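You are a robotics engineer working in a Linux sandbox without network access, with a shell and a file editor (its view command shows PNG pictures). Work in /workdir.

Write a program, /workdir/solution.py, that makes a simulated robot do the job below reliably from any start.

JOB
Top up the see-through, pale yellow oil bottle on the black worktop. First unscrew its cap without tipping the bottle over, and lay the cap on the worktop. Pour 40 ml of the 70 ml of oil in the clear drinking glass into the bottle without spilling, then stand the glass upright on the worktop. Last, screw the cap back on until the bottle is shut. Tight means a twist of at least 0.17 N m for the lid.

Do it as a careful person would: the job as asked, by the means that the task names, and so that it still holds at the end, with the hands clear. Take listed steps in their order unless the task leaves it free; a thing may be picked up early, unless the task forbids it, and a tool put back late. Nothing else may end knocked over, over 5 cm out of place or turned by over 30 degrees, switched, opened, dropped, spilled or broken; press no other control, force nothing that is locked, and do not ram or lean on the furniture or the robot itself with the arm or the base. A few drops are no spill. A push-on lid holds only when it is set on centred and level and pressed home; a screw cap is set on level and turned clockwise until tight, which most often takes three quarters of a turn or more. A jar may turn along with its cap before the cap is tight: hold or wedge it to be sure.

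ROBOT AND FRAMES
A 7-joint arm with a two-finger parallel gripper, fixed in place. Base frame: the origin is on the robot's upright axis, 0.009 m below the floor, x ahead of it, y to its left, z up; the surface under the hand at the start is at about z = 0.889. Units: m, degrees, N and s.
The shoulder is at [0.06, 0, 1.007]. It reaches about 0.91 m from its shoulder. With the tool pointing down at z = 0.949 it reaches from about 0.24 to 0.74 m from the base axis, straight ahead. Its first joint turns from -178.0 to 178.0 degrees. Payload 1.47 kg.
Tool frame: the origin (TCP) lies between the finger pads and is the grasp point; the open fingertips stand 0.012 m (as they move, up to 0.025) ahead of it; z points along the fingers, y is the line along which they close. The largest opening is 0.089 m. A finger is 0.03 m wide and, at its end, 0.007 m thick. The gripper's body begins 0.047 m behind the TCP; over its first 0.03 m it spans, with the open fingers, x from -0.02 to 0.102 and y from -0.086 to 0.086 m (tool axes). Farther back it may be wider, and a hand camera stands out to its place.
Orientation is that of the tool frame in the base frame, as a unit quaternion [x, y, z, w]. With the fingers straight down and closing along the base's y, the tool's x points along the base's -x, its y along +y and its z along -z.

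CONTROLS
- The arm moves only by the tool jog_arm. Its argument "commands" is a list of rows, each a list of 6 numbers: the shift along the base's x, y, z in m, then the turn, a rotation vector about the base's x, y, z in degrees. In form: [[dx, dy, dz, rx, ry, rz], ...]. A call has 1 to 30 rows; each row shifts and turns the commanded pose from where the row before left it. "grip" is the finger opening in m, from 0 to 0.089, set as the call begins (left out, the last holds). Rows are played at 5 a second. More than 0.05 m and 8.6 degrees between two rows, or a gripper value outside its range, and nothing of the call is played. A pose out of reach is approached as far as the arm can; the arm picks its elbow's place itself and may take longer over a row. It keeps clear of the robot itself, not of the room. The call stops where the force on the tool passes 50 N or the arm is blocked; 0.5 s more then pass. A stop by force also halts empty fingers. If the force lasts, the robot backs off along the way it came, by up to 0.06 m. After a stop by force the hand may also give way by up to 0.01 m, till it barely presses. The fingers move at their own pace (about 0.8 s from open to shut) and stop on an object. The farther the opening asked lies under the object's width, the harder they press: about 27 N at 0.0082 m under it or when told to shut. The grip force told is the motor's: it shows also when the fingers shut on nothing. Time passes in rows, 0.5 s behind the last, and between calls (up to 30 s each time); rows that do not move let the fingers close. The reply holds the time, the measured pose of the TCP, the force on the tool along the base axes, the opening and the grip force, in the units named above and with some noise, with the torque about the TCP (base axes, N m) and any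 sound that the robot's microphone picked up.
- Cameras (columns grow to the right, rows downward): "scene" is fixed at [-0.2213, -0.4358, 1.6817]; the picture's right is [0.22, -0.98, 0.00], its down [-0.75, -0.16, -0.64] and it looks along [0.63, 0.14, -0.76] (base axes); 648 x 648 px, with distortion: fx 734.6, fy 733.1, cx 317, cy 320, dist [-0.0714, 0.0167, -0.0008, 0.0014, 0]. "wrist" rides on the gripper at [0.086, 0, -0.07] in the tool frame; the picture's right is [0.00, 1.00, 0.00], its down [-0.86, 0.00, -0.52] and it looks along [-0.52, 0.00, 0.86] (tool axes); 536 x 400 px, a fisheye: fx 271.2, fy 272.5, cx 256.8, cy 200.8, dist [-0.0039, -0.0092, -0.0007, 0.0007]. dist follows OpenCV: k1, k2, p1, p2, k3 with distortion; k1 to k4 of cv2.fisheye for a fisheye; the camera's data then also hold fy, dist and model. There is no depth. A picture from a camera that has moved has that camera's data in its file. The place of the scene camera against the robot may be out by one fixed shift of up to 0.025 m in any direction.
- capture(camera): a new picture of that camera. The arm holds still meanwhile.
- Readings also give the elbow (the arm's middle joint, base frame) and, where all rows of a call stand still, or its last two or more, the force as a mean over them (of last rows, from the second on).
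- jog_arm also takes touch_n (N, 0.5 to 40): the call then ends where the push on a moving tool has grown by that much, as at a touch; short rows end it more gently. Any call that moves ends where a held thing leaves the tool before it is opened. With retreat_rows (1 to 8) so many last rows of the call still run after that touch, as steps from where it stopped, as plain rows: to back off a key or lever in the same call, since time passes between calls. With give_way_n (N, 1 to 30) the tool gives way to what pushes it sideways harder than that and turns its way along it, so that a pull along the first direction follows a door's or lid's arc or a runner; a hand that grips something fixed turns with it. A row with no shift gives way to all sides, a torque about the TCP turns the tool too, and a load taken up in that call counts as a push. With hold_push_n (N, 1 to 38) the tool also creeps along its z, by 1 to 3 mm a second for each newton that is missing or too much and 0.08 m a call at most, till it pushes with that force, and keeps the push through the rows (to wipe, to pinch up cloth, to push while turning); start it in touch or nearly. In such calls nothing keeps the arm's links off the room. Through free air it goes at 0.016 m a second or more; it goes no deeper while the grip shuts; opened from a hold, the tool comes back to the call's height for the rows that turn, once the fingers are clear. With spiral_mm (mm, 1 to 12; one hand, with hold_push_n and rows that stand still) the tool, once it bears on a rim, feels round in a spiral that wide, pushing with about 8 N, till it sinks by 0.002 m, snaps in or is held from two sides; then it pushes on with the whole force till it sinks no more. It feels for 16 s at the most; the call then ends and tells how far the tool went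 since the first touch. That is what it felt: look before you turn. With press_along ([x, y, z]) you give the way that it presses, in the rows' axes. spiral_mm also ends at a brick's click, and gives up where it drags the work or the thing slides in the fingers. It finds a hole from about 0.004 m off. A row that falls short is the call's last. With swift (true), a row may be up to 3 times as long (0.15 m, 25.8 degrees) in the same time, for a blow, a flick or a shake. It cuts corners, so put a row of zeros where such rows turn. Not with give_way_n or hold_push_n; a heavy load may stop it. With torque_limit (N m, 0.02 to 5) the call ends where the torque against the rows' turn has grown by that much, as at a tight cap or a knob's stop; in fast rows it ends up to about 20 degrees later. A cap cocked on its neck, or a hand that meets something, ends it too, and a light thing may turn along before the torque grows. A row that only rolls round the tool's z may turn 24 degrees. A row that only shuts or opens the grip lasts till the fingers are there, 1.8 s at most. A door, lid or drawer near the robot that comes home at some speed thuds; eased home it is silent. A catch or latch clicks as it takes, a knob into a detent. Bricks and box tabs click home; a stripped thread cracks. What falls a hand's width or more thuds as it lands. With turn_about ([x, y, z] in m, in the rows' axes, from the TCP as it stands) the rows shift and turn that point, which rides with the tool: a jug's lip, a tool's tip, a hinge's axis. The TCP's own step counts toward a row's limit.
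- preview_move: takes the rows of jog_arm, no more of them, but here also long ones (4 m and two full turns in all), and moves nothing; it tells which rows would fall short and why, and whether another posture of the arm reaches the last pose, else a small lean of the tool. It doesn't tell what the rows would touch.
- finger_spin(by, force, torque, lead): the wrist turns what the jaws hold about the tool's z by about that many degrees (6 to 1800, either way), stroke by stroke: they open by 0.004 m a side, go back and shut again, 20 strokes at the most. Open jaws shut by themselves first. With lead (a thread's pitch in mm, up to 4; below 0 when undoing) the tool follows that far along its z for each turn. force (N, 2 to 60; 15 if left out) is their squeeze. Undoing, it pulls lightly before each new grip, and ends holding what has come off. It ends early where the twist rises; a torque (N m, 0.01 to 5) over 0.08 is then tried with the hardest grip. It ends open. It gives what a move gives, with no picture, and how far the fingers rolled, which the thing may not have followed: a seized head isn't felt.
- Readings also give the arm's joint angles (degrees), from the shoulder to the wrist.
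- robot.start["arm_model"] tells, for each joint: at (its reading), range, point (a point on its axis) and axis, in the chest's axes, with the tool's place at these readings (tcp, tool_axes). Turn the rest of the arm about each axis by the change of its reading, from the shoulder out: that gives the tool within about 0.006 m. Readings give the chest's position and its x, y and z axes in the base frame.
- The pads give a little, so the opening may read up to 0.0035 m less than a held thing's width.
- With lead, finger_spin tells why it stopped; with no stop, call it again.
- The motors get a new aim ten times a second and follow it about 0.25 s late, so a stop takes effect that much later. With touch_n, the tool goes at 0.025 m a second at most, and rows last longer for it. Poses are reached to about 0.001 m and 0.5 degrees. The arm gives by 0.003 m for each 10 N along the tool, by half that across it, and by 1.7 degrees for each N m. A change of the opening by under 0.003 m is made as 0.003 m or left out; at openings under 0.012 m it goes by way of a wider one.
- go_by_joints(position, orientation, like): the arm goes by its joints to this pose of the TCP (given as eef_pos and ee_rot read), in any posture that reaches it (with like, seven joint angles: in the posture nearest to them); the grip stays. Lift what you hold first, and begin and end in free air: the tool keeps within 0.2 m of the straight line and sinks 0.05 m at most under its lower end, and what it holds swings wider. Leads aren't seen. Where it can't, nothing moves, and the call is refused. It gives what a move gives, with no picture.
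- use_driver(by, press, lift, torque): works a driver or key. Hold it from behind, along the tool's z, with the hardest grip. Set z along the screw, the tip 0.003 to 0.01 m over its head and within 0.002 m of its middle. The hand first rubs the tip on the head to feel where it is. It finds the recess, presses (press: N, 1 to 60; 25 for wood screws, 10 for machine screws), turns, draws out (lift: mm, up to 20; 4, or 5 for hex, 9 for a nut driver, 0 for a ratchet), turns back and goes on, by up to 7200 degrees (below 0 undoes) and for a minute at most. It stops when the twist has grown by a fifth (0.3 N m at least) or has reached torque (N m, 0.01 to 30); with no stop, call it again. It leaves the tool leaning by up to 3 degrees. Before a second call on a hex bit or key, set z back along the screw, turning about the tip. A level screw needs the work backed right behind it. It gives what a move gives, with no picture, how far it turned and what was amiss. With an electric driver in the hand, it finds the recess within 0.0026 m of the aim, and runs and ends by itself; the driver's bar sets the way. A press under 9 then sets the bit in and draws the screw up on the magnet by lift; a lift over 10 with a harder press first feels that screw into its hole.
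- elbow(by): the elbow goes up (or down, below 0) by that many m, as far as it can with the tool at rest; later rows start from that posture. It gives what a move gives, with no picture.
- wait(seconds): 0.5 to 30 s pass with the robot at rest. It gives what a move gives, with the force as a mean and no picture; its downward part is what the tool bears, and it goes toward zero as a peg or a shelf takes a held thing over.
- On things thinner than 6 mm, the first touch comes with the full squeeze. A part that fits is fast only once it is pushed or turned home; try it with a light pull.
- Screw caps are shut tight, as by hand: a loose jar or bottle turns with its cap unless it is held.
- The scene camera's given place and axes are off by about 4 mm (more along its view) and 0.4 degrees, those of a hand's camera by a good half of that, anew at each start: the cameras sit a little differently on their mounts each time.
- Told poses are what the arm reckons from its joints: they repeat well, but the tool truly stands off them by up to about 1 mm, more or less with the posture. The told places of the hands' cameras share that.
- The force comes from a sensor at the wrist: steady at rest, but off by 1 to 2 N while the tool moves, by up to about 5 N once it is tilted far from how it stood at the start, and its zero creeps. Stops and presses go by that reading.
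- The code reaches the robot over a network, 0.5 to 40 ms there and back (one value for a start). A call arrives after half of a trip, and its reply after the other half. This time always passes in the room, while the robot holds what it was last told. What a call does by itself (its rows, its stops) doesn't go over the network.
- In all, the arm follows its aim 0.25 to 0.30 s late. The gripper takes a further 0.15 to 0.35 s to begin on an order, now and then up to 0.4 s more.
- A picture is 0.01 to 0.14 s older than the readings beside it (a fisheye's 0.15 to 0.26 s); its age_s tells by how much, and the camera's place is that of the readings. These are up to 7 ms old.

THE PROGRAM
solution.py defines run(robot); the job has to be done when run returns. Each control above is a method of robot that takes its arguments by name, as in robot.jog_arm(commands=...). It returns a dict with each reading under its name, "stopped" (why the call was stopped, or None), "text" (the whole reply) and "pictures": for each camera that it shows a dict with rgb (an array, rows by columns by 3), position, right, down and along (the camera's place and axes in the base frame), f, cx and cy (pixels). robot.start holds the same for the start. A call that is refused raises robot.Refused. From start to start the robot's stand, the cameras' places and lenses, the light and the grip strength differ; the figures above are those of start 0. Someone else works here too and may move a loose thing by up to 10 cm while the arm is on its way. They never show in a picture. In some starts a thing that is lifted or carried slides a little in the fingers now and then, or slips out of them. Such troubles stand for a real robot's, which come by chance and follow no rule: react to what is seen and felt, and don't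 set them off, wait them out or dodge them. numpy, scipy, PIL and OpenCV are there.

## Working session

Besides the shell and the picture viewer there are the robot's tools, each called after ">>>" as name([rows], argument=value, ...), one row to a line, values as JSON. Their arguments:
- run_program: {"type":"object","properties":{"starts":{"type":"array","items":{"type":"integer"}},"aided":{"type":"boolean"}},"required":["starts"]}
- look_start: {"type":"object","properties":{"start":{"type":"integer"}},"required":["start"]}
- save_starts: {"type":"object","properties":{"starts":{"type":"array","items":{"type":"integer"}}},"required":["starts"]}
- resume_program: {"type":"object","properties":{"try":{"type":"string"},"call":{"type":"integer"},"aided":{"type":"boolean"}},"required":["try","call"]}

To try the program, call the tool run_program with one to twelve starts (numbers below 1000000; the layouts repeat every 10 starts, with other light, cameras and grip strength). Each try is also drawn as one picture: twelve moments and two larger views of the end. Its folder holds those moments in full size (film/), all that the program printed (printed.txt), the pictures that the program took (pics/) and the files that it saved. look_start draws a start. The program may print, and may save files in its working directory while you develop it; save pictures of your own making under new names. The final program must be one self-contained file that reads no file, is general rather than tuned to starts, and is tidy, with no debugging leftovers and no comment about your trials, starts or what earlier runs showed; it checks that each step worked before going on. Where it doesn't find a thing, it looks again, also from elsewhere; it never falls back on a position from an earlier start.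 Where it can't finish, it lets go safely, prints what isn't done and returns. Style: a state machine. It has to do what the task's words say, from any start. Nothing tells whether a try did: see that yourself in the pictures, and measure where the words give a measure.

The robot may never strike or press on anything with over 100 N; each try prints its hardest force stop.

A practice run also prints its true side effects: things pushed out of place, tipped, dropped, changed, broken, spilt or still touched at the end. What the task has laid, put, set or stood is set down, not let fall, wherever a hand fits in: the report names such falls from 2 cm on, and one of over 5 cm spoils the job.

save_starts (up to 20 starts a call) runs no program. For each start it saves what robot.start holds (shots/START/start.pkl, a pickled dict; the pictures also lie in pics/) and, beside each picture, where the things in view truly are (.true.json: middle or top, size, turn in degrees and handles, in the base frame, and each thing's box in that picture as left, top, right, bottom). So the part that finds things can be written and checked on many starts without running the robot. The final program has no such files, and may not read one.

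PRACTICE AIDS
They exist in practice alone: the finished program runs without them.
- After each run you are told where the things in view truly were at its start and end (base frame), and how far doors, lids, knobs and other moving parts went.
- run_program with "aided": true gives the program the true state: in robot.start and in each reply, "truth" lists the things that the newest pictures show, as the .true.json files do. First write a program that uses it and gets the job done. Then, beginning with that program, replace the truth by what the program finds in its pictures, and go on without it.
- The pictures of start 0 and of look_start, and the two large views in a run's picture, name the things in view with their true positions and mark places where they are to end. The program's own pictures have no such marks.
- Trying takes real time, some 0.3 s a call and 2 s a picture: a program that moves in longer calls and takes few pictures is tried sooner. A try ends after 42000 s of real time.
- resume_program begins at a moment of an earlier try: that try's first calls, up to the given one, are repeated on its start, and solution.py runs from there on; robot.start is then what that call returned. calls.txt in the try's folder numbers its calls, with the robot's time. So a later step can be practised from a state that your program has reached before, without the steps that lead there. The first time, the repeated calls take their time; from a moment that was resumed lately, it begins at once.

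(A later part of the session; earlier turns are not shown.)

View /workdir/tmp/a.png

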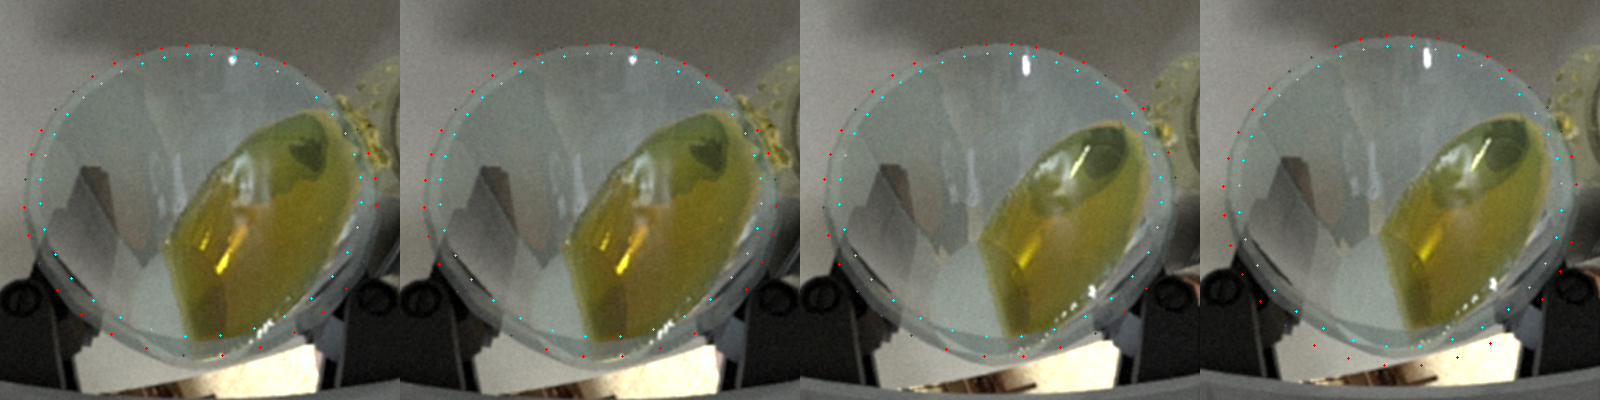

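```bash
cd /workdir && wc -l src/* && cat build.sh && cat src/00_head.py src/05_geom.py src/10_view.py src/20_room.py
```

```text
   61 src/00_head.py
   70 src/05_geom.py
  138 src/10_view.py
   40 src/20_room.py
  128 src/30_outline.py
   76 src/35_things.py
  278 src/40_arm.py
  558 src/50_job.py
 1349 total
#!/bin/bash
# build.sh final | build.sh [extra.py ...]   (debug build keeps the lines marked #D)
cd /workdir
if [ "$1" = final ]; then cat src/*.py | grep -v '#D$' > solution.py
else cat src/*.py "$@" dbg/harness.py > solution.py; fi
cat src/*.py | grep -v '#D$' > tmp/core.py
python3 -m py_compile solution.py && wc -l solution.py
"""Top up the oil bottle: uncap it, pour 40 ml from the glass, cap it again.

A wall cabinet hangs over the bottle, so the hand works from the side. While
it turns the cap it presses down, and the worktop's friction holds the bottle.
The oil is measured by its level in the glass.

Places are in the room frame: the origin is the worktop's front corner beside
the fridge, x runs to the back wall, y into the fridge and z up. Units are m,
degrees, N and ml.
"""
import itertools

import cv2
import numpy as np
from scipy.optimize import least_squares
from scipy.spatial.transform import Rotation

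OIL_WANTED = 40.0
OIL_TOLERANCE = 2.0

# The furniture, as boxes (low corner, high corner).
WORKTOP = ((0.01, -0.44), (0.55, -0.01))
WORKTOP_HEIGHT_GUESS = 0.88
FURNITURE = np.array([
    [(0.0, -2.0, -1.0), (1.0, 0.0, -0.012)],  # base units, less the margin on top
    [(-0.06, 0.0, -1.0), (1.0, 0.7, 1.0)],  # fridge
    [(0.265, -2.0, 0.42), (1.0, 0.0, 1.5)],  # wall cabinet
    [(0.23, -2.0, 0.48), (1.0, -0.3, 0.52)],  # its handles
    [(0.57, -2.0, 0.0), (1.0, 0.0, 1.5)],  # back wall
    [(0.33, -1.0, 0.0), (1.0, -0.68, 0.36)],  # tap
])

MARGIN = 0.012

# Where the hand looks from (position, heading, pitch), above all that stands on the worktop.
HUB = (0.04, -0.30, 0.41)
LOOKOUTS = [((0.09, -0.30, 0.36), 40, 65), ((0.13, -0.33, 0.29), 100, 55),
            ((0.15, -0.22, 0.28), -20, 70), ((0.18, -0.24, 0.28), 30, 40),
            ((0.20, -0.34, 0.28), 70, 30)]
SEEN = 0.35  # the likeness from which a thing counts as seen

CAP_SPOT = (0.33, -0.23, 0.0)
STANDOFFS = (0.13, 0.09, 0.055)  # how far off the bottle the hand first stops, if it can
GRASP_HEADINGS = (75, 60, 90, 45, 105, 30)
# The heading of the hand, and the heading toward which the glass tips.
POURING_WAYS = ((55, -20), (65, -10), (45, -30), (75, 0), (65, -25), (75, -15), (85, -5), (95, 5))

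OPEN = 0.089
OPEN_AT_CAP = 0.06
TURNING_PITCH = 15
GLASS_PITCH = 20
LOW_PITCH = 22  # keeps the hand's body off the worktop
TURNING_PRESS = 22.0
SEAL_PRESS = 36.0
SLIP_LEVER = 0.007  # above this twist per newton of press, the bottle turns along


class Setback(Exception):
    """A step did not work out; its state may be tried again."""


# --------------------------------------------------------------------------
# Geometry
# --------------------------------------------------------------------------
UP = np.array([0.0, 0.0, 1.0])


def norm(v):
    return np.linalg.norm(v, axis=-1)


def unit(v):
    return v / (np.linalg.norm(v, axis=-1, keepdims=True) + 1e-12)


def turn(rotvec):
    return Rotation.from_rotvec(rotvec, degrees=True).as_matrix()


def lean_onto(start, goal):
    """The least rotation that takes one unit vector to another."""
    normal = np.cross(start, goal)
    return turn(unit(normal) * np.degrees(np.arctan2(norm(normal), start @ goal)))


def ahead(heading):
    """The level unit vector of a heading in degrees."""
    a = np.radians(heading)
    return np.stack([np.cos(a), np.sin(a), np.zeros_like(a)], -1)


def heading_of(v):
    return float(np.degrees(np.arctan2(v[1], v[0])))


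class Pose:
    def __init__(self, p=(0, 0, 0), r=None):
        self.p = np.array(p, float)
        self.r = np.eye(3) if r is None else np.array(r, float)

    def __matmul__(self, other):
        return Pose(self.apply(other.p), self.r @ other.r)

    def apply(self, points):
        return np.asarray(points) @ self.r.T + self.p

    def inv(self):
        return Pose(-self.p @ self.r, self.r.T)

    def shifted(self, by):
        return Pose(self.p + by, self.r)

    def stepped(self, row):
        return Pose(self.p + row[:3], turn(row[3:]) @ self.r)

    def step_to(self, other):
        spin = Rotation.from_matrix(other.r @ self.r.T).as_rotvec(degrees=True)
        return np.r_[other.p - self.p, spin]

    @property
    def heading(self):
        return heading_of(self.r[:, 2])


def side_hand(position, heading, pitch):
    """The tool pointing along a heading, pitched down, its camera on top."""
    c, s = np.cos(np.radians(pitch)), np.sin(np.radians(pitch))
    z, x = c * ahead(heading) - s * UP, s * ahead(heading) + c * UP
    return Pose(position, np.c_[x, np.cross(z, x), z])


# --------------------------------------------------------------------------
# Pictures
# --------------------------------------------------------------------------
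class View:
    """A picture with its lens and its camera's place in some frame."""

    def __init__(self, picture):
        self.rgb = np.asarray(picture["rgb"], np.float32)
        self.focal = np.array([picture["f"], picture.get("fy", picture["f"])])
        self.middle = np.array([picture["cx"], picture["cy"]])
        self.dist = np.r_[picture.get("dist", []), np.zeros(5)][:5]
        self.fisheye = picture.get("model") == "fisheye"
        axes = np.c_[picture["right"], picture["down"], picture["along"]]
        self.told = Pose(picture["position"], Rotation.from_matrix(axes).as_matrix())
        self.pose = self.told
        self.shade = np.log(cv2.GaussianBlur(self.rgb, (0, 0), 0.8) + 12.0)
        rows, cols = np.indices(self.rgb.shape[:2])
        lit = norm((np.dstack([cols, rows]) - self.middle) / self.focal) < 1.0
        self.free = np.pad(lit[3:-3, 3:-3], 3).astype(np.float32)

    def place(self, room, mount=None):
        """Express the camera in the room frame, corrected for its mount."""
        self.pose = room.inv() @ self.told @ (mount or Pose())
        return self

    def project(self, points):
        x, y, z = np.moveaxis((np.asarray(points) - self.pose.p) @ self.pose.r, -1, 0)
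        k = self.dist
        if self.fisheye:
            r = np.hypot(x, y) + 1e-12
            t = np.minimum(np.arctan2(r, z), 1.5)
            s = t * np.polyval([k[3], k[2], k[1], k[0], 1], t * t) / r
            flat = np.stack([x * s, y * s], -1)
        else:
            z = np.maximum(z, 1e-3)
            x, y = np.clip(x / z, -1.5, 1.5), np.clip(y / z, -1.5, 1.5)
            r2 = x * x + y * y
            s = np.polyval([k[4], k[1], k[0], 1], r2)
            flat = np.stack([x * s + 2 * k[2] * x * y + k[3] * (r2 + 2 * x * x),
                             y * s + 2 * k[3] * x * y + k[2] * (r2 + 2 * y * y)], -1)
        return flat * self.focal + self.middle

    def on_level(self, pixels, height):
        """Where the rays of these pixels meet the level plane at a height."""
        flat = ((np.asarray(pixels, float) - self.middle) / self.focal).reshape(-1, 1, 2)
        if self.fisheye:
            flat = cv2.fisheye.undistortPoints(flat, np.eye(3), self.dist[:4])
        else:
            flat = cv2.undistortPoints(flat, np.eye(3), self.dist)
        rays = np.c_[flat[:, 0], np.ones(len(flat))] @ self.pose.r.T
        return self.pose.p + rays * ((height - self.pose.p[2]) / rays[:, 2:])

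    def hide(self, points):
        """Mask out the part of the picture that these points span."""
        hull = cv2.convexHull(np.round(self.project(points)).astype(np.int32))
        cv2.fillConvexPoly(self.free, hull, 0.0)

    def shows(self, pixels):
        return sample(self.free, pixels) > 0.9


def sample(image, pixels):
    """Bilinear values of an image at an array of pixel positions."""
    flat = np.asarray(pixels, np.float32).reshape(-1, 2)
    count = len(flat)
    grid = np.resize(flat, (count // 1024 + 1, 1024, 2))
    values = cv2.remap(image, grid, None, cv2.INTER_LINEAR, borderMode=cv2.BORDER_REPLICATE)
    values = values.reshape((-1,) + image.shape[2:])[:count]
    return values.reshape(np.shape(pixels)[:-1] + image.shape[2:])


def level_grid(low, high, step):
    x, y = np.meshgrid(np.arange(low[0], high[0], step), np.arange(low[1], high[1], step))
    return np.stack([x, y, np.zeros_like(x)], -1)


def peak_offset(left, top, right):
    """Sub-sample place of a peak, from the parabola through three samples."""
    return np.clip(0.5 * (right - left) / np.maximum(2 * top - left - right, 1e-9), -1, 1)


def speckle_pairs(views, reach):
    """Pixels that show the same speckles of the worktop in two views."""
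    step, half = 0.0015, 16
    grid = level_grid(WORKTOP[0], WORKTOP[1], step)
    flats = []
    for view in views:
        pixels = view.project(grid)
        flat = sample(view.shade.mean(2), pixels)
        flat = cv2.GaussianBlur(flat, (0, 0), 1.0) - cv2.GaussianBlur(flat, (0, 0), 4.0)
        rays = unit(view.pose.p - grid)
        flats.append((np.clip(flat, -0.15, 0.15), view.shows(pixels) & (rays[..., 2] > 0.45)))
    pairs = []
    rim = half + reach
    for i, j in itertools.combinations(range(len(views)), 2):
        (first, first_ok), (second, second_ok) = flats[i], flats[j]
        here, there = [], []
        for row, col in itertools.product(*(range(rim, n - rim, 20) for n in first.shape)):
            wide = np.s_[row - rim:row + rim + 1, col - rim:col + rim + 1]
            if not (first_ok[wide].all() and second_ok[wide].all()):
                continue
            patch = first[row - half:row + half + 1, col - half:col + half + 1]
            fit = cv2.matchTemplate(second[wide], patch, cv2.TM_CCOEFF_NORMED)
            _, best, _, (x, y) = cv2.minMaxLoc(fit)
            if best > 0.7 and 0 < min(x, y) and max(x, y) < 2 * reach:
                here.append(grid[row, col])
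                there.append(grid[row, col] + step * np.array(
                    [x - reach + peak_offset(*fit[y, x - 1:x + 2]),
                     y - reach + peak_offset(*fit[y - 1:y + 2, x]), 0]))
        if here:
            pairs.append((i, j, views[i].project(here), views[j].project(there)))
    return pairs


def calibrate(views, room):
    """The worktop's height and the hand camera's mount that make the views agree."""
    def unpack(x):
        return room @ Pose([0, 0, x[6]]), Pose(x[:3], turn(x[3:6]))

    def misfit(x, pairs):
        for view in views:
            view.place(*unpack(x))
        gaps = [(views[i].on_level(a, 0) - views[j].on_level(b, 0))[:, :2].ravel()
                for i, j, a, b in pairs]
        return np.r_[np.concatenate(gaps) / 0.0005, x / scale]

    scale = np.array([0.002] * 3 + [0.3] * 3 + [0.02])
    x = np.zeros(7)
    for reach in (14, 4, 3):
        for view in views:
            view.place(*unpack(x))
        pairs = speckle_pairs(views, reach)
        if sum(len(pair[2]) for pair in pairs) < 60:
            return None
        x = least_squares(misfit, x, args=(pairs,), loss="soft_l1", x_scale=scale).x
    return unpack(x)


def darkness(views, floor):
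    """From 1 where the views show dark stone at these places to -1 where they are bright."""
    dark, weight = 0.0, 0.3
    for view in views:
        pixels = view.project(floor)
        grey = cv2.GaussianBlur(view.shade.mean(2), (0, 0), 1.5)
        values, seen = sample(grey, pixels), view.shows(pixels)
        limit = np.percentile(values[seen], 12) + 0.45
        share = seen * (1.0 if view.fisheye else 0.4)
        dark, weight = dark + share * np.tanh((limit - values) / 0.2), weight + share
    return (dark / weight).astype(np.float32)


def find_room(views, height):
    """The dark worktop's corner between the bright floor and the fridge's side."""
    step, depth, width, band = 0.005, 100, 86, 8
    front = np.zeros((width + band, band + depth), np.float32)
    side = np.zeros_like(front)
    front[:width - 30, band:] += 1 / (depth * (width - 30))
    front[:width, band:2 * band] += 1 / (band * width)
    front[:width, :band] -= 1 / (band * width)
    side[width - band:width, band:] += 1 / (band * depth)
    side[width:, band:] -= 3 / (band * depth)

    floor = level_grid((-1.2, -1.2), (1.2, 1.2), step) + height * UP
    dark = darkness([view.place(Pose()) for view in views], floor)
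    grid = level_grid((0.05, -0.6), (1.1, 0.7), step)
    best, room = 1.2, None
    for heading in np.arange(-100, 100, 1.0):
        turned = grid @ turn(heading * UP).T
        plan = sample(dark, (turned[..., :2] + 1.2) / step)
        fit = (cv2.matchTemplate(plan, front, cv2.TM_CCORR)
               + cv2.matchTemplate(np.maximum(plan, 0), side, cv2.TM_CCORR))
        _, score, _, (col, row) = cv2.minMaxLoc(fit)
        if score > best:
            corner = turned[row + width - 1:row + width + 1, col + band - 1:col + band + 1]
            best, room = score, Pose(corner.mean((0, 1)) + height * UP, turn(heading * UP))
    return room
```

```bash
cd /workdir && cat src/30_outline.py src/35_things.py src/40_arm.py
```

```text
# --------------------------------------------------------------------------
# Round things, found by their outlines
# --------------------------------------------------------------------------
def yellow(shade):
    return shade @ np.float32([0.5, 0.5, -1.0])


def any_step(inside, middle, outside):
    return np.hypot((inside - outside).mean(-1), 1.5 * yellow(inside - outside))


def brighter(inside, middle, outside):
    return (inside - outside).mean(-1)


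def yellower(inside, middle, outside):
    return 2 * yellow(inside - outside)


def paler(*samples):
    return np.maximum(brighter(*samples), yellower(*samples))


def glassier(*samples):
    return np.abs(brighter(*samples)) - yellower(*samples)


def redder(inside, middle, outside):
    return (inside - outside) @ np.float32([1.0, -1.0, 0.0])


def light_line(inside, middle, outside):
    return 2 * (middle.mean(-1) - np.maximum(inside.mean(-1), outside.mean(-1)))


class Ring:
    """A circle round a thing's axis; its arc counts both ways from the nearest point."""

    def __init__(self, radius, height, cue, arc=(0, 180), width=0.0, count=16):
        self.radius, self.height, self.cue, self.width = radius, height, cue, width
        angles = np.radians(np.linspace(*arc, 2 * count + 1)[1::2])
        self.angles = np.r_[angles, -angles]

    def trace(self, distance, above, further):
        return self.radius, self.height, self.angles + 0.02 * further


class Belly(Ring):
    """The outline of a convex body from above, given (radius, height) pairs of its profile."""

    def __init__(self, profile, cue, count):
        super().__init__(*np.transpose(profile), cue, count=count)

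    def trace(self, distance, above, further):
        foot = (distance * np.cos(self.angles))[..., None]
        widest = ((self.radius - foot) / (above[..., None] - self.height)).argmax(-1)
        return self.radius[widest], self.height[widest], self.angles + 0.02 * further


class Flank:
    """The two silhouette lines of a cone between two (radius, height) pairs."""

    def __init__(self, low, high, cue, count=6):
        samples = np.linspace(low, high, 2 * count + 1)[1::2]
        self.radius, self.height = np.r_[samples, samples].T
        self.side = np.repeat([1, -1], count)
        self.slope = (high[0] - low[0]) / (high[1] - low[1])
        self.cue, self.width = cue, 0.0

    def trace(self, distance, above, further):
        cosine = (self.radius - self.slope * (self.height - above)) / distance
        rise = 0.0005 * further * self.side
        return (self.radius + self.slope * rise, self.height + rise,
                self.side * np.arccos(np.where(np.abs(cosine) < 0.95, cosine, np.nan)))


def outline(view, edge, centres, axes, further=0):
    """Pixels along an edge, for each of several places of its thing; (0, 0) where it is hidden."""
    toward = view.pose.p - centres
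    above = (toward * axes).sum(-1, keepdims=True)
    toward = toward - above * axes
    radius, height, angle = edge.trace(norm(toward)[:, None], above, further)
    local = np.broadcast_arrays(radius * np.cos(angle), radius * np.sin(angle), height)
    frames = np.stack([unit(toward), np.cross(axes, unit(toward)), axes], 1)
    return np.nan_to_num(view.project(centres[:, None] + np.stack(local, -1) @ frames))


def likeness(views, shape, centres, axes):
    """How well the views show a shape at each place, up to 1."""
    total, count, most = 0.0, 0, 0
    for view, edge in itertools.product(views, shape):
        pixels = outline(view, edge, centres, axes)
        along = unit(outline(view, edge, centres, axes, 1) - pixels)
        reach = 1.6 + 0.5 * edge.width * view.focal[0] / norm(view.pose.p - centres)
        out = reach[:, None, None] * np.stack([-along[..., 1], along[..., 0]], -1)
        contrast = edge.cue(*sample(view.shade, np.stack([pixels - out, pixels, pixels + out])))
        seen = view.shows(pixels)
        total = total + (seen * contrast / (np.abs(contrast) + 0.15)).sum(-1)
        count, most = count + seen.sum(-1), most + seen.shape[-1]
    return total / np.maximum(count, 0.45 * most)


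def locate(views, shape, guess, shifts=(), leans=()):
    """The pose where a shape fits best, and its likeness there.

    The search reaches as far as each of the shifts, and of the leans of the axis, either way.
    """
    spans = np.array([np.r_[shift, 0, 0, 0] for shift in shifts]
                     + [np.r_[0, 0, 0, lean] for lean in leans])
    pixel = min(norm(view.pose.p - guess.p) / view.focal[0] for view in views)
    counts = np.ceil((norm(spans[:, :3]) + 0.03 * norm(spans[:, 3:])) / (3 * pixel)).astype(int)

    def best_of(tries, keep):
        scores = np.concatenate([likeness(views, shape, part[:, :3], unit(part[:, 3:]))
                                 for part in np.array_split(tries, len(tries) // 3000 + 1)])
        return [(scores[i], tries[i]) for i in np.argsort(-scores)[:keep]]

    def lattice(sizes):
        return np.array(list(itertools.product(*(range(-n, n + 1) for n in sizes)))) / counts @ spans

    found = best_of(np.r_[guess.p, guess.r[:, 2]] + lattice(counts), 4)
    near = lattice([1] * len(spans))
    for scale in (0.6, 0.5, 0.4, 0.3, 0.2, 0.15, 0.1, 0.07, 0.04):
        found = best_of(np.vstack([place + scale * near for _, place in found]), 3)
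    score, place = found[0]
    return Pose(place[:3], lean_onto(guess.r[:, 2], unit(place[3:])) @ guess.r), float(score)


class Thing:
    """A round thing. Its pose is that of the middle of its top; edge heights count from there."""

    def __init__(self, name, height, tiers, shape):
        self.name, self.height, self.tiers, self.shape = name, height, tiers, shape
        self.radius = max(radius for radius, _ in tiers)


BOTTLE = Thing("bottle", 0.218, [(0.05, 0.15), (0.035, 0.17), (0.018, 0.224)], [
    Belly([(0.0485, -0.2155), (0.0497, -0.21), (0.0497, -0.083), (0.0485, -0.076),
           (0.0466, -0.072)], paler, count=20),
    Flank((0.05, -0.203), (0.05, -0.083), paler, count=10),
    Flank((0.04, -0.065), (0.022, -0.048), paler, count=3),
    Flank((0.022, -0.048), (0.0145, -0.032), paler, count=3)])
GLASS = Thing("glass", 0.0895, [(0.03, 0.09)], [
    Ring(0.0284, 0.0, light_line, width=0.0028, count=20),
    Ring(0.0297, 0.0, brighter, (30, 180), count=12)])
CAP = Thing("cap", 0.016, [(0.017, 0.016)], [
    Ring(0.0166, -0.001, paler, (80, 180), count=12),
    Ring(0.0166, -0.001, any_step, (0, 80), count=8),
    Flank((0.0172, -0.014), (0.0172, -0.003), paler, count=3),
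    Ring(0.0166, -0.016, brighter, (0, 60), count=4)])
CROCK = Thing("crock", 0.0865, [(0.053, 0.105)], [Ring(0.052, 0.0, redder)])

OPEN_BOTTLE = BOTTLE.shape + [
    Ring(0.014, 0.0, yellower, (80, 180)),
    Flank((0.014, -0.009), (0.014, -0.001), yellower, count=3),
    Ring(0.017, -0.017, paler, (0, 100))]
IN_HAND = {
    GLASS: [Ring(0.0298, 0.0, glassier, (25, 180), count=20),
            Ring(0.0298, 0.0, any_step, (0, 40), count=6),
            Ring(0.027, 0.0, any_step, (60, 180), count=8),
            Ring(0.027, 0.0, any_step, (0, 60), count=8)],
    CAP: [Ring(0.0166, -0.001, any_step, (70, 180), count=14),
          Ring(0.0166, -0.001, any_step, (0, 70), count=5),
          Ring(0.017, -0.016, any_step, (0, 60), count=7)]}

SHUT_CAP_TOP = 0.2215
THREAD_RISE = 0.003
GLASS_DEPTH = 0.0805
LIP_HEAD = 0.0017  # oil stands this high over the lip before it runs


def bore(depth):
    """The glass's inner radius at a depth under its rim."""
    return 0.027 - 0.068 * depth


def oil_under(depth):
    """The oil in the upright glass when its surface lies at a depth under the rim."""
    top, bottom = bore(depth), bore(GLASS_DEPTH)
    return 1e6 * np.pi * (GLASS_DEPTH - depth) * (top * top + top * bottom + bottom * bottom) / 3


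def tilt_keeping(oil):
    """The tilt at which the glass holds just so much oil."""
    tilts, step = np.arange(88.0, 20.0, -0.25), 0.0005
    depth, angle = np.arange(step / 2, GLASS_DEPTH, step), np.radians(tilts)[:, None]
    dry = (bore(0) - depth / np.tan(angle) - LIP_HEAD / np.sin(angle)) / bore(depth)
    dry = np.clip(dry, -1, 1)
    wet = bore(depth) ** 2 * (np.arccos(dry) - dry * np.sqrt(1 - dry * dry))
    return float(np.interp(oil, 1e6 * step * wet.sum(1), tilts))


def oil_in(view, top):
    """The oil in the upright glass, by the light line round its surface; None if not seen."""
    depths = np.arange(0.01, GLASS_DEPTH - 0.003, 0.0002)
    sideways = unit(np.cross(top - view.pose.p, UP))
    tops = top + np.linspace(-0.002, 0.002, 13)[:, None] * sideways
    scores = [likeness([view], [Ring(bore(depth), -depth, light_line, (80, 180), 0.001, 30),
                                Ring(bore(depth), -depth - 0.003, yellower, (130, 180), 0.002, 5)],
                       tops, np.tile(UP, (len(tops), 1))).max() for depth in depths]
    print('   oil score', round(max(scores), 2))  #D
    return oil_under(depths[np.argmax(scores)]) if max(scores) > 0.25 else None


# --------------------------------------------------------------------------
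# The arm
# --------------------------------------------------------------------------
def fingertip(opening):
    """How far the fingertips stand ahead of the TCP."""
    return 0.025 - 0.013 * max(0.0, (opening - 0.015) / 0.074) ** 2.3


def hand_boxes(opening):
    """Corners of the boxes that hold what the hand camera sees of the hand."""
    half = opening / 2
    boxes = [((-0.025, 0.027), (-0.054, 0.054), (-0.07, -0.044))]
    for side in (-1, 1):
        boxes += [((-0.016, 0.016), (side * (half - 0.001), side * (half + 0.014)),
                   (-0.03, fingertip(opening) + 0.002)),
                  ((-0.012, 0.014), (side * (half - 0.008), side * (0.065 + half / 2)),
                   (-0.06, fingertip(opening) - 0.042))]
    return [np.array(list(itertools.product(*box))) for box in boxes]


def hand_balls(opening):
    """Balls (x, y, z, radius) around the hand behind its finger pads."""
    balls = [(0.094, 0, -0.083, 0.023), (0.06, 0, -0.11, 0.012), (-0.036, 0, -0.101, 0.026)]
    balls += [(0, 0, z, 0.043) for z in (-0.16, -0.2, -0.25)]
    for side in (-1, 1):
        balls += [(0, side * (0.053 + opening / 4), -0.053, 0.012),
                  (0, side * (0.006 + opening / 2), -0.025, 0.014),
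                  (0, side * 0.026, -0.072, 0.028), (0, side * 0.02, -0.125, 0.037)]
    return np.array(balls)


def pad_balls(opening):
    return np.array([(x, side * (opening / 2 + 0.005), fingertip(opening) - z, 0.008)
                     for x in (-0.009, 0.009) for side in (-1, 1) for z in (0.006, 0.025)])


def gap(balls, cylinders):
    """The least distance from balls to the furniture and to upright cylinders."""
    p, radius = balls[:, None, :3], balls[:, 3:]
    beyond = np.maximum(FURNITURE[:, 0] - p, p - FURNITURE[:, 1])
    parts = [beyond]
    if len(cylinders):
        c = np.asarray(cylinders)
        parts.append(np.stack([norm(p[..., :2] - c[:, :2]) - c[:, 2], p[..., 2] - c[:, 3]], -1))
    return min((norm(np.maximum(d, 0)) + np.minimum(d.max(-1), 0) - radius).min() for d in parts)


def split(start, goal, stride, swing):
    """The rows of a straight move."""
    step = start.step_to(goal)
    count = int(max(norm(step[:3]) / stride, norm(step[3:]) / swing)) + 1
    return [step / count] * count


class Arm:
    """The robot's controls in the room frame, with a model to keep it off the room."""

    def __init__(self, robot):
        self.robot = robot
        self.reply = robot.start
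        self.model = {key: np.array(value) for key, value in robot.start["arm_model"].items()}
        self.chest = Pose(robot.start["chest position"])
        self.room = Pose()
        self.mount = Pose()
        self.commanded = self.pose
        self.load = np.zeros((0, 4))

    # Readings

    @property
    def pose(self):
        rotation = Rotation.from_quat(self.reply["ee_rot"]).as_matrix()
        return self.room.inv() @ Pose(self.reply["eef_pos"], rotation)

    @property
    def aim(self):
        return self.room.inv() @ self.commanded

    @property
    def joints(self):
        return np.array(self.reply["joint angles"], float)

    @property
    def opening(self):
        return self.reply["opening"]

    @property
    def force(self):
        return np.array(self.reply.get("mean force", self.reply["ft_force"])) @ self.room.r

    def feel(self, about):
        """The force on the tool at rest, and the twist about the vertical through a point."""
        forces, twists = [], []
        for _ in range(2):
            self.rest(0.5)
            forces.append(self.force)
            twists.append(self.reply["moment"][2] + np.cross(self.pose.p - about, self.force)[2])
        return np.mean(forces, 0), np.mean(twists)

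    def rest(self, seconds):
        self.reply = self.robot.wait(seconds=seconds)

    def view(self, picture):
        """A hand camera picture in the room frame, with the hand masked out."""
        view = View(picture).place(self.room, self.mount)
        for corners in hand_boxes(self.opening):
            view.hide(self.pose.apply(corners))
        return view

    def look(self):
        self.rest(0.6)
        return self.view(self.robot.capture(camera="wrist")["pictures"]["wrist"])

    # Model

    def links(self, joints):
        """A point and the axis of each joint, and the tool's pose."""
        frame, points, axes = self.room.inv() @ self.chest, [], []
        spins = turn(unit(self.model["axis"]) * (joints - self.model["at"])[:, None])
        for point, axis, spin in zip(self.model["point"], self.model["axis"], spins):
            points.append(frame.apply(point))
            axes.append(frame.r @ axis)
            frame = frame @ Pose(point - spin @ point, spin)
        tool = frame @ Pose(self.model["tcp"], self.model["tool_axes"].T)
        return np.array(points), np.array(axes), tool

    def solve(self, joints, goal, raise_elbow=0.02):
        """Joint angles near the given ones that reach a pose, or None."""
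        low, high = self.model["range"].T
        weights = np.array([1, 1, 1, 0.3, 0.3, 0.3])
        for attempt in range(40):
            points, axes, tool = self.links(joints)
            error = tool.step_to(goal)
            error = weights * np.r_[error[:3], np.radians(error[3:])]
            if norm(error) < 0.001:
                return joints
            jacobian = weights[:, None] * np.c_[np.cross(axes, tool.p - points), axes].T
            pull = -np.eye(7)[2] * np.radians(joints[2]) * raise_elbow * (attempt < 15)
            change = pull + jacobian.T @ np.linalg.solve(
                jacobian @ jacobian.T + 2e-4 * np.eye(6), error - jacobian @ pull)
            change /= max(1.0, np.abs(change).max() / 0.3)
            joints = np.clip(joints + np.degrees(change), low + 3, high - 3)
        return None

    def clearance(self, joints, cylinders, pads=True):
        points, axes, tool = self.links(joints)
        elbow, wrist = points[3], points[4]
        balls = [(*(wrist - back * axes[4] + aside * axes[5]), radius)
                 for back, aside, radius in ((0, 0.02, 0.045), (0, -0.02, 0.045),
                                             (0, -0.055, 0.045), (0.06, -0.07, 0.03),
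                                             (0.12, -0.04, 0.03), (0.17, 0, 0.05),
                                             (0.23, 0, 0.05), (0.29, 0, 0.055))]
        balls += [(*(wrist - 0.27 * axes[4] - 0.08 * axes[3]), 0.05)]
        balls += [(*(elbow + aside * axes[3]), 0.06) for aside in (-0.07, 0.0, 0.03)]
        carried = [hand_balls(self.opening)] + pads * [pad_balls(self.opening), self.load]
        carried = np.vstack(carried)
        return gap(np.r_[balls, np.c_[tool.apply(carried[:, :3]), carried[:, 3]]], cylinders)

    def foresee(self, poses, cylinders, joints=None, pads=True, grace=0.0):
        """The least clearance along straight moves through poses, and the last posture.

        The grace counts as extra clearance at first, so that a tight place can be left.
        """
        joints = self.joints if joints is None else joints
        at, least = self.links(joints)[2], np.inf
        for goal in poses:
            for row in split(at, goal, 0.02, 8):
                at = at.stepped(row)
                joints = self.solve(joints, at)
                if joints is None:
                    return -1.0, None
                least = min(least, self.clearance(joints, cylinders, pads) + max(grace, 0.0))
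                grace -= 0.2 * norm(row[:3])
        return least, joints

    def posture(self, goal):
        """The working posture for a pose: elbow up, the wrist bent toward the fridge."""
        wrist = (self.room @ goal).apply([0, 0, -0.25]) - self.model["point"][0]
        seed = np.array([heading_of(wrist), -10, 0, 115, 70, 70, -100], float)
        joints = self.solve(seed, goal, raise_elbow=0.3)
        return joints if joints is not None and joints[5] > 15 and 0 < joints[4] < 150 else None

    # Moves

    def jog(self, rows, **options):
        """Play rows; gives the reason if they were stopped."""
        rows = np.reshape(rows, (-1, 2, 3)) @ self.room.r.T
        rows = rows.reshape(-1, 6)
        for first in range(0, len(rows), 30):
            part = rows[first:first + 30]
            self.reply = self.robot.jog_arm(commands=part.tolist(), **options)
            if self.reply["stopped"]:
                self.commanded = self.room @ self.pose
                return self.reply["stopped"]
            for row in part:
                self.commanded = self.commanded.stepped(row)
        return None

    def grip(self, opening):
        self.jog(np.zeros(6), grip=opening)
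        if abs(self.opening - opening) > 0.002:
            self.rest(0.6)
        return self.opening

    def move(self, *poses, stride=0.03, swing=7.0):
        rows = []
        for start, goal in zip((self.aim,) + poses, poses):
            rows += split(start, goal, stride, swing)
        stopped = self.jog(rows)
        miss = self.pose.step_to(poses[-1])
        if stopped or norm(miss[:3]) > 0.005 or norm(miss[3:]) > 3:
            self.commanded = self.room @ self.pose
            raise Setback(stopped or "the arm fell short of its aim")

    def lower(self, depth):
        """Go down until what is held lands; gives whether it did."""
        rows = split(self.aim, self.aim.shifted(-depth * UP), 0.0015, 1.0)
        return bool(self.jog(rows, touch_n=3.0))

    def press(self, push, tare):
        """Lean down on what is gripped with this force, and with none sideways."""
        for _ in range(5):
            excess = self.force - tare - push * UP
            if np.abs(excess).max() < 1.0:
                break
            step = np.clip(excess / (4000, 4000, 2200), -0.016, 0.016)
            rows = split(self.aim, self.aim.shifted(step), 0.003, 1.0)
            if self.jog(rows + [np.zeros(6)] * 3):
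                raise Setback("the press was stopped")

    def route(self, goal, cylinders):
        """Poses that lead to a goal clear of the room, or None."""
        start = self.aim
        grace = MARGIN + 0.003 - self.clearance(self.joints, cylinders)
        routes = [[goal]]
        for height in (0.14, 0.18, 0.23, 0.30):
            up, down = (pose.shifted(max(0.0, height - pose.p[2]) * UP) for pose in (start, goal))
            routes += [[down, goal], [up, goal], [up, down, goal], [Pose(up.p, goal.r), down, goal]]
            for place in ((0.25, -0.24), (0.17, -0.32), (0.10, -0.20)):
                out, back = Pose((*place, up.p[2]), start.r), Pose((*place, down.p[2]), goal.r)
                routes += [[up, back, down, goal], [up, out, back, down, goal]]

        def length(route):
            return sum(norm(b.p - a.p) for a, b in zip([start] + route, route))

        for route in sorted(routes, key=length):
            if self.foresee(route, cylinders, grace=grace)[0] >= MARGIN:
                return route
        return None

    def travel(self, goal, cylinders):
        """Go to a pose, keeping the elbow up; gives whether there was a clear way."""
        route = self.route(goal, cylinders)
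        for pose in route or []:
            self.move(pose, stride=0.015, swing=4.0)
            if abs(self.joints[2]) > 30:
                before = self.joints  #D
                self.reply = self.robot.elbow(by=0.2)
                print('   elbow', before, self.joints, self.pose.step_to(self.aim))  #D
        return bool(route)

    def take_posture(self, goal, cylinders):
        """Go to a pose by the joints, into the working posture, if that way is clear."""
        like = self.posture(goal)
        if like is None or min(self.clearance(joints, cylinders) for joints
                               in np.linspace(self.joints, like, 25)) < 2 * MARGIN:
            return False
        target = self.room @ goal
        try:
            self.reply = self.robot.go_by_joints(
                position=target.p.tolist(), like=like.tolist(),
                orientation=Rotation.from_matrix(target.r).as_quat().tolist())
        except self.robot.Refused:
            return False
        self.commanded = self.room @ self.pose if self.reply["stopped"] else target
        return not self.reply["stopped"]
```

```bash
cd /workdir && sed -n 1,330p src/50_job.py
```

```text
# --------------------------------------------------------------------------
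# The job
# --------------------------------------------------------------------------
def level(reach):
    return [(reach, 0, 0), (0, reach, 0)]


def cap_grasp(top, heading, pitch):
    """The pads on the cap's sides, their lowest corners about level with its lower edge."""
    hand = side_hand((0, 0, 0), heading, pitch)
    corner = hand.apply([-0.015, 0, fingertip(2 * CAP.radius)])
    drop = CAP.height + (-0.002 if pitch == LOW_PITCH else 0.001)
    return hand.shifted(top + 0.01 * ahead(heading) - drop * UP - corner)


def glass_grasp(top, heading):
    return side_hand(top - 0.0475 * UP, heading, GLASS_PITCH)


def standoff(hand, back, up):
    return hand.shifted(up * UP - back * ahead(hand.heading))


def swung(pose, centre, angle):
    """A pose turned about the vertical through a point."""
    return Pose(centre, turn(angle * UP)) @ pose.shifted(-centre)


class Job:
    """A state machine: each state is a method that returns the next one."""

    def __init__(self, robot):
        self.robot = robot
        self.arm = Arm(robot)
        self.surveyed = False
        self.places = {}  # the tops of the things, where they last stood
        self.held = None
        self.hold = None  # the held thing's pose in the tool frame
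        self.oil_before = self.oil = None
        self.tilt_reached = None
        self.shut_top = None
        self.turned = 0.0
        self.push = SEAL_PRESS
        self.tight = False

    def run(self):
        state, setbacks = self.survey, 0
        while state:
            state = debug_enter(self, state)  #D
            try:
                state = state()
            except (Setback, self.robot.Refused) as trouble:
                print(f"{state.__name__}: {trouble}")
                setbacks += 1
                if setbacks > DEBUG_SETBACKS: return  #D
                if state == self.withdraw:
                    break
                state = self.recover if setbacks <= 10 else self.withdraw
        self.report()

    def report(self):
        if abs(self.poured - OIL_WANTED) > 2 * OIL_TOLERANCE:
            print(f"Not done: {self.poured:.0f} ml are poured instead of {OIL_WANTED:.0f} ml.")
        if not self.tight:
            print("Not done: the cap is not screwed back on tight.")
        else:
            print(f"The bottle is shut, with {self.poured:.0f} ml poured in.")

    # What is where

    @property
    def poured(self):
        return 0.0 if self.oil is None else self.oil_before - self.oil

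    @property
    def topped_up(self):
        return self.poured > OIL_WANTED - OIL_TOLERANCE

    @property
    def capped(self):
        return self.places[CAP][2] > BOTTLE.height

    def obstacles(self, *ignored):
        return [(*top[:2], radius, height) for thing, top in self.places.items()
                for radius, height in thing.tiers if thing not in (self.held, *ignored)]

    def sight(self, thing, views, shifts, shape=None):
        """Refine a thing's place from views; gives its likeness there."""
        pose, score = locate(views, shape or thing.shape, Pose(self.places[thing]), shifts)
        debug_seen(self, thing, pose, score)  #D
        if score < SEEN:
            raise Setback(f"the {thing.name} is not where it was")
        self.places[thing] = pose.p
        return score

    def find(self, thing, shape=None):
        """Make sure that a thing still stands in its place before going near; gives the view."""
        view, shape = self.look(), shape or thing.shape
        score = self.sight(thing, [view], level(0.015), shape)
        pose, elsewhere = locate([view], shape, Pose(self.places[thing]), level(0.11))
        if elsewhere > score + 0.06 and norm(pose.p - self.places[thing]) > 0.005:
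            debug_seen(self, thing, pose, elsewhere)  #D
            raise Setback(f"the {thing.name} has been moved")
        return view

    def look(self):
        """A hand camera picture in which a held thing is found anew and then masked out."""
        view = self.arm.look()
        if self.held:
            thing = self.check_hold(view)
            rim = (self.held.radius + 0.001) * ahead(np.arange(0.0, 360.0, 20.0))
            view.hide(thing.apply(np.r_[rim, rim - self.held.height * UP]))
        return view

    # Holding and carrying

    def shut_on(self, thing):
        if not 0.86 < self.arm.grip(0.0) / (2 * thing.radius) < 1.05:
            raise Setback(f"the fingers missed the {thing.name}")

    def take_hold(self, thing):
        """Note how a thing sits in the shut fingers while it still stands at a known height."""
        self.sight(thing, [self.arm.look()], level(0.004), IN_HAND[thing])
        self.held = thing
        self.note_hold(Pose(self.places[thing]))

    def note_hold(self, pose):
        thing, self.hold = self.held, self.arm.pose.inv() @ pose
        depths = np.arange(thing.height - thing.radius, -0.01, -0.02)
        self.arm.load = np.array([(*self.hold.apply(-d * UP), thing.radius) for d in depths])

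    def check_hold(self, view):
        """The held thing's pose, found anew if it has slid in the fingers."""
        thing, hand = self.held, self.arm.pose
        if self.arm.opening < 1.5 * thing.radius:
            raise Setback(f"the {thing.name} slipped out of the fingers")
        before = hand @ self.hold
        ray, sideways = unit(before.p - view.pose.p), hand.r[:, 1]
        across, pivot = np.cross(ray, sideways), np.cross(sideways, before.r[:, 2])
        shape, wide = IN_HAND[thing], [0.002 * sideways, 0.012 * across, 0.012 * ray]
        if thing is GLASS:
            pose, score = locate([view], shape, before, wide, [0.2 * pivot])
        else:
            pose, score = locate([view], shape, before, wide[:2])
            if norm(pose.p - before.p) > 0.002:
                pose, score = locate([view], shape, before, wide)
        debug_seen(self, thing, pose, score, hand)  #D
        if score < 0.3:
            raise Setback(f"the {thing.name} does not sit well in the fingers")
        if norm(pose.p - before.p) > 0.001:
            print('   SLID')  #D
            self.note_hold(pose)
        return hand @ self.hold

    def carrying(self, top, heading):
        """The tool's pose that has the held thing upright with its top at a place."""
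        upright = lean_onto(self.hold.r[:, 2], UP)
        r = turn((heading - heading_of(upright[:, 2])) * UP) @ upright
        return Pose(top - r @ self.hold.p, r)

    def begin(self, plans, *touched):
        """Go to the start of the first list of poses that the arm can follow; gives its number."""
        arm = self.arm
        for number, plan in enumerate(plans):
            joints = arm.posture(plan[0])
            if joints is None or arm.foresee(plan, self.obstacles(*touched), joints)[0] < MARGIN:
                continue
            if arm.travel(plan[0], self.obstacles()):
                return number
        raise Setback("there is no clear way for the arm")

    def free_spots(self, near):
        """Places for the held thing's top where it stands free on the worktop, nearest first."""
        spots = near + level_grid((-0.3, -0.3), (0.3, 0.3), 0.03).reshape(-1, 3)
        spots[:, 2] = self.held.height
        low, high = np.array(WORKTOP) + [[0.06], [-0.06]]
        free = ((low < spots[:, :2]) & (spots[:, :2] < high)).all(1)
        for thing in self.places.keys() - {self.held}:
            space = thing.radius + self.held.radius + (0.11 if thing in (CAP, GLASS) else 0.04)
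            free &= norm((spots - self.places[thing])[:, :2]) > space
        return sorted(spots[free], key=lambda spot: norm(spot - near))[:20]

    def set_down(self, near):
        """Stand the held thing on the worktop and let go."""
        arm, thing = self.arm, self.held

        def plans():
            for spot, heading in itertools.product(self.free_spots(near), GRASP_HEADINGS):
                hand = self.carrying(spot, heading)
                if thing is CAP:
                    hand = side_hand(spot, heading, LOW_PITCH) @ Pose(-self.hold.p)
                yield [standoff(hand, 0, 0.04), standoff(hand, 0, 0.012), standoff(hand, 0.035, 0.08)]

        self.begin(plans())
        bottom = self.check_hold(arm.look()).p[2] - thing.height
        arm.move(arm.aim.shifted((0.015 - bottom) * UP), stride=0.008)
        if not arm.lower(0.025):
            raise Setback(f"the {thing.name} did not land on the worktop")
        self.places[thing] = np.r_[arm.pose.apply(self.hold.p)[:2], thing.height]
        print('   landed', arm.pose.apply(self.hold.p), arm.force)  #D
        self.let_go(OPEN_AT_CAP if thing is CAP else OPEN)

    def let_go(self, opening=OPEN):
        self.arm.grip(opening)
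        self.held, self.arm.load = None, np.zeros((0, 4))

    def get_clear(self):
        """Put down what is held, and take the hand up to a lookout."""
        if self.held and self.arm.opening > 1.5 * self.held.radius:
            self.set_down(CAP_SPOT if self.held is CAP else self.places[GLASS])
        self.let_go()
        self.back_off()
        self.begin([side_hand(*lookout)] for lookout in LOOKOUTS[::-1])

    def back_off(self):
        """Draw the fingers away from whatever they are round."""
        arm = self.arm
        ways = [[standoff(arm.aim, back, up)] for back, up in ((0.07, 0.04), (0.07, 0), (0, 0.06))]
        gaps = [min(MARGIN, arm.foresee(way, self.obstacles(), pads=False)[0]) for way in ways]
        if arm.aim.p[2] < 0.27:
            arm.move(*ways[np.argmax(gaps)], stride=0.012)

    # Turning the cap

    def headings(self, pitch):
        """The widest span of headings over which the hand can turn the cap."""
        best, span = [], []
        top = np.r_[self.places[BOTTLE][:2], SHUT_CAP_TOP + 0.01]
        for heading in range(25, 111, 5):
            joints = self.arm.posture(cap_grasp(top, heading, pitch))
            clear = joints is not None and self.arm.clearance(joints, self.obstacles(BOTTLE)) > 0.015
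            span = span + [heading] if clear else []
            best = max(best, span, key=len)
        if len(best) < 3:
            raise Setback("there is no room to turn the cap")
        return best[0], min(best[-1], best[0] + 60)

    def grasp_cap_on_bottle(self, heading):
        """Shut the fingers on the cap from a heading; gives the force read before the touch."""
        arm = self.arm

        def grasp():
            return cap_grasp(self.places[CAP], heading, TURNING_PITCH)

        if norm(arm.aim.p - self.places[CAP]) > 0.03:
            self.begin(([standoff(grasp(), back, 0.03), grasp()] for back in STANDOFFS), BOTTLE)
            self.find(BOTTLE)
            arm.move(standoff(grasp(), 0.05, 0.02), stride=0.012)
            first_view = self.find(CAP)
        else:
            first_view = arm.look()
            self.sight(CAP, [first_view], level(0.008))
        arm.move(grasp(), stride=0.012)
        self.sight(CAP, [first_view, arm.look()], 0.004 * np.eye(3))
        self.places[BOTTLE][:2] = self.places[CAP][:2]
        if self.shut_top is None:
            self.shut_top = self.places[CAP][2]
        arm.move(grasp())
        tare = arm.feel(self.places[CAP])[0]
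        self.shut_on(CAP)
        return tare

    def stroke(self, angle, push, tare):
        """Turn the gripped cap while pressing down; gives the twist against it at the end."""
        arm, centre, slack = self.arm, self.places[CAP], self.arm.aim
        pace = 1.2 if push > TURNING_PRESS else 2.5
        count = int(abs(angle) / pace) + 1
        try:
            for part in np.array_split([angle / count] * count, count // 16 + 1):
                arm.press(push, tare)
                lean = arm.aim.p - slack.p
                poses = [swung(slack, centre, a) for a in np.r_[0, np.cumsum(part)]]
                if arm.jog([a.step_to(b) for a, b in zip(poses, poses[1:])]):
                    raise Setback("the turn was stopped")
                slack = poses[-1]
                debug_state(self, 'turn', lean, tare)  #D
            loaded = arm.feel(centre)[1]
        finally:
            arm.jog(split(arm.aim, arm.pose, 0.004, 1.0))
        return loaded

    def release_cap(self):
        """Open the fingers round the cap; gives the twist read without it."""
        self.arm.grip(OPEN_AT_CAP)
        return self.arm.feel(self.places[CAP])[1]

    # Pouring

    def pouring(self, way, tilt):
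        """The tool's pose that has the glass at a tilt, with its lip coming over the mouth."""
        heading, toward = way[0], ahead(way[1])
        back = np.interp(tilt, (0, 25, 42), (0.06, 0.03, 0.0025))
        up = np.interp(tilt, (0, 25, 42, 50, 60, 72), (0.05, 0.04, 0.025, 0.012, 0.0085, 0.0065))
        lip = self.places[BOTTLE] - back * toward + up * UP
        hand = self.carrying(-GLASS.radius * toward, heading)
        return Pose(lip, turn(tilt * np.cross(UP, toward))) @ hand

    def tip(self, way, tilt):
        """Tip the glass on; if the fingers feel it slide, stop the flow and aim anew."""
        arm = self.arm
        for _ in range(3):
            opening = arm.opening
            arm.move(self.pouring(way, tilt), stride=0.003, swing=0.3)
            if abs(arm.opening - opening) < 0.00025:
                break
            print('   felt slide', self.robot.n)  #D
            arm.move(self.pouring(way, tilt - 5), swing=2.5)
            self.look()
            arm.move(self.pouring(way, tilt - 3), stride=0.003)

    # States

    def survey(self):
        """Find the worktop, and calibrate the hand camera on its speckles."""
        arm = self.arm
        views = [arm.look(), View(self.robot.capture(camera="scene")["pictures"]["scene"])]
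        for place in (HUB, None):
            room = find_room(views, WORKTOP_HEIGHT_GUESS)
            if room is None:
                arm.move(swung(arm.aim, arm.aim.p, 40.0))
                raise Setback("the worktop is not to be seen from here")
            arm.room = room
            if place:
                arm.move(Pose(place, arm.aim.r))
                views.append(arm.look())
        views = views[-1:] + self.look_round()
        calibration = calibrate(views, arm.room)
        room = calibration and find_room(views, calibration[0].p[2])
        if not room:
            raise Setback("the views of the worktop do not agree")
```

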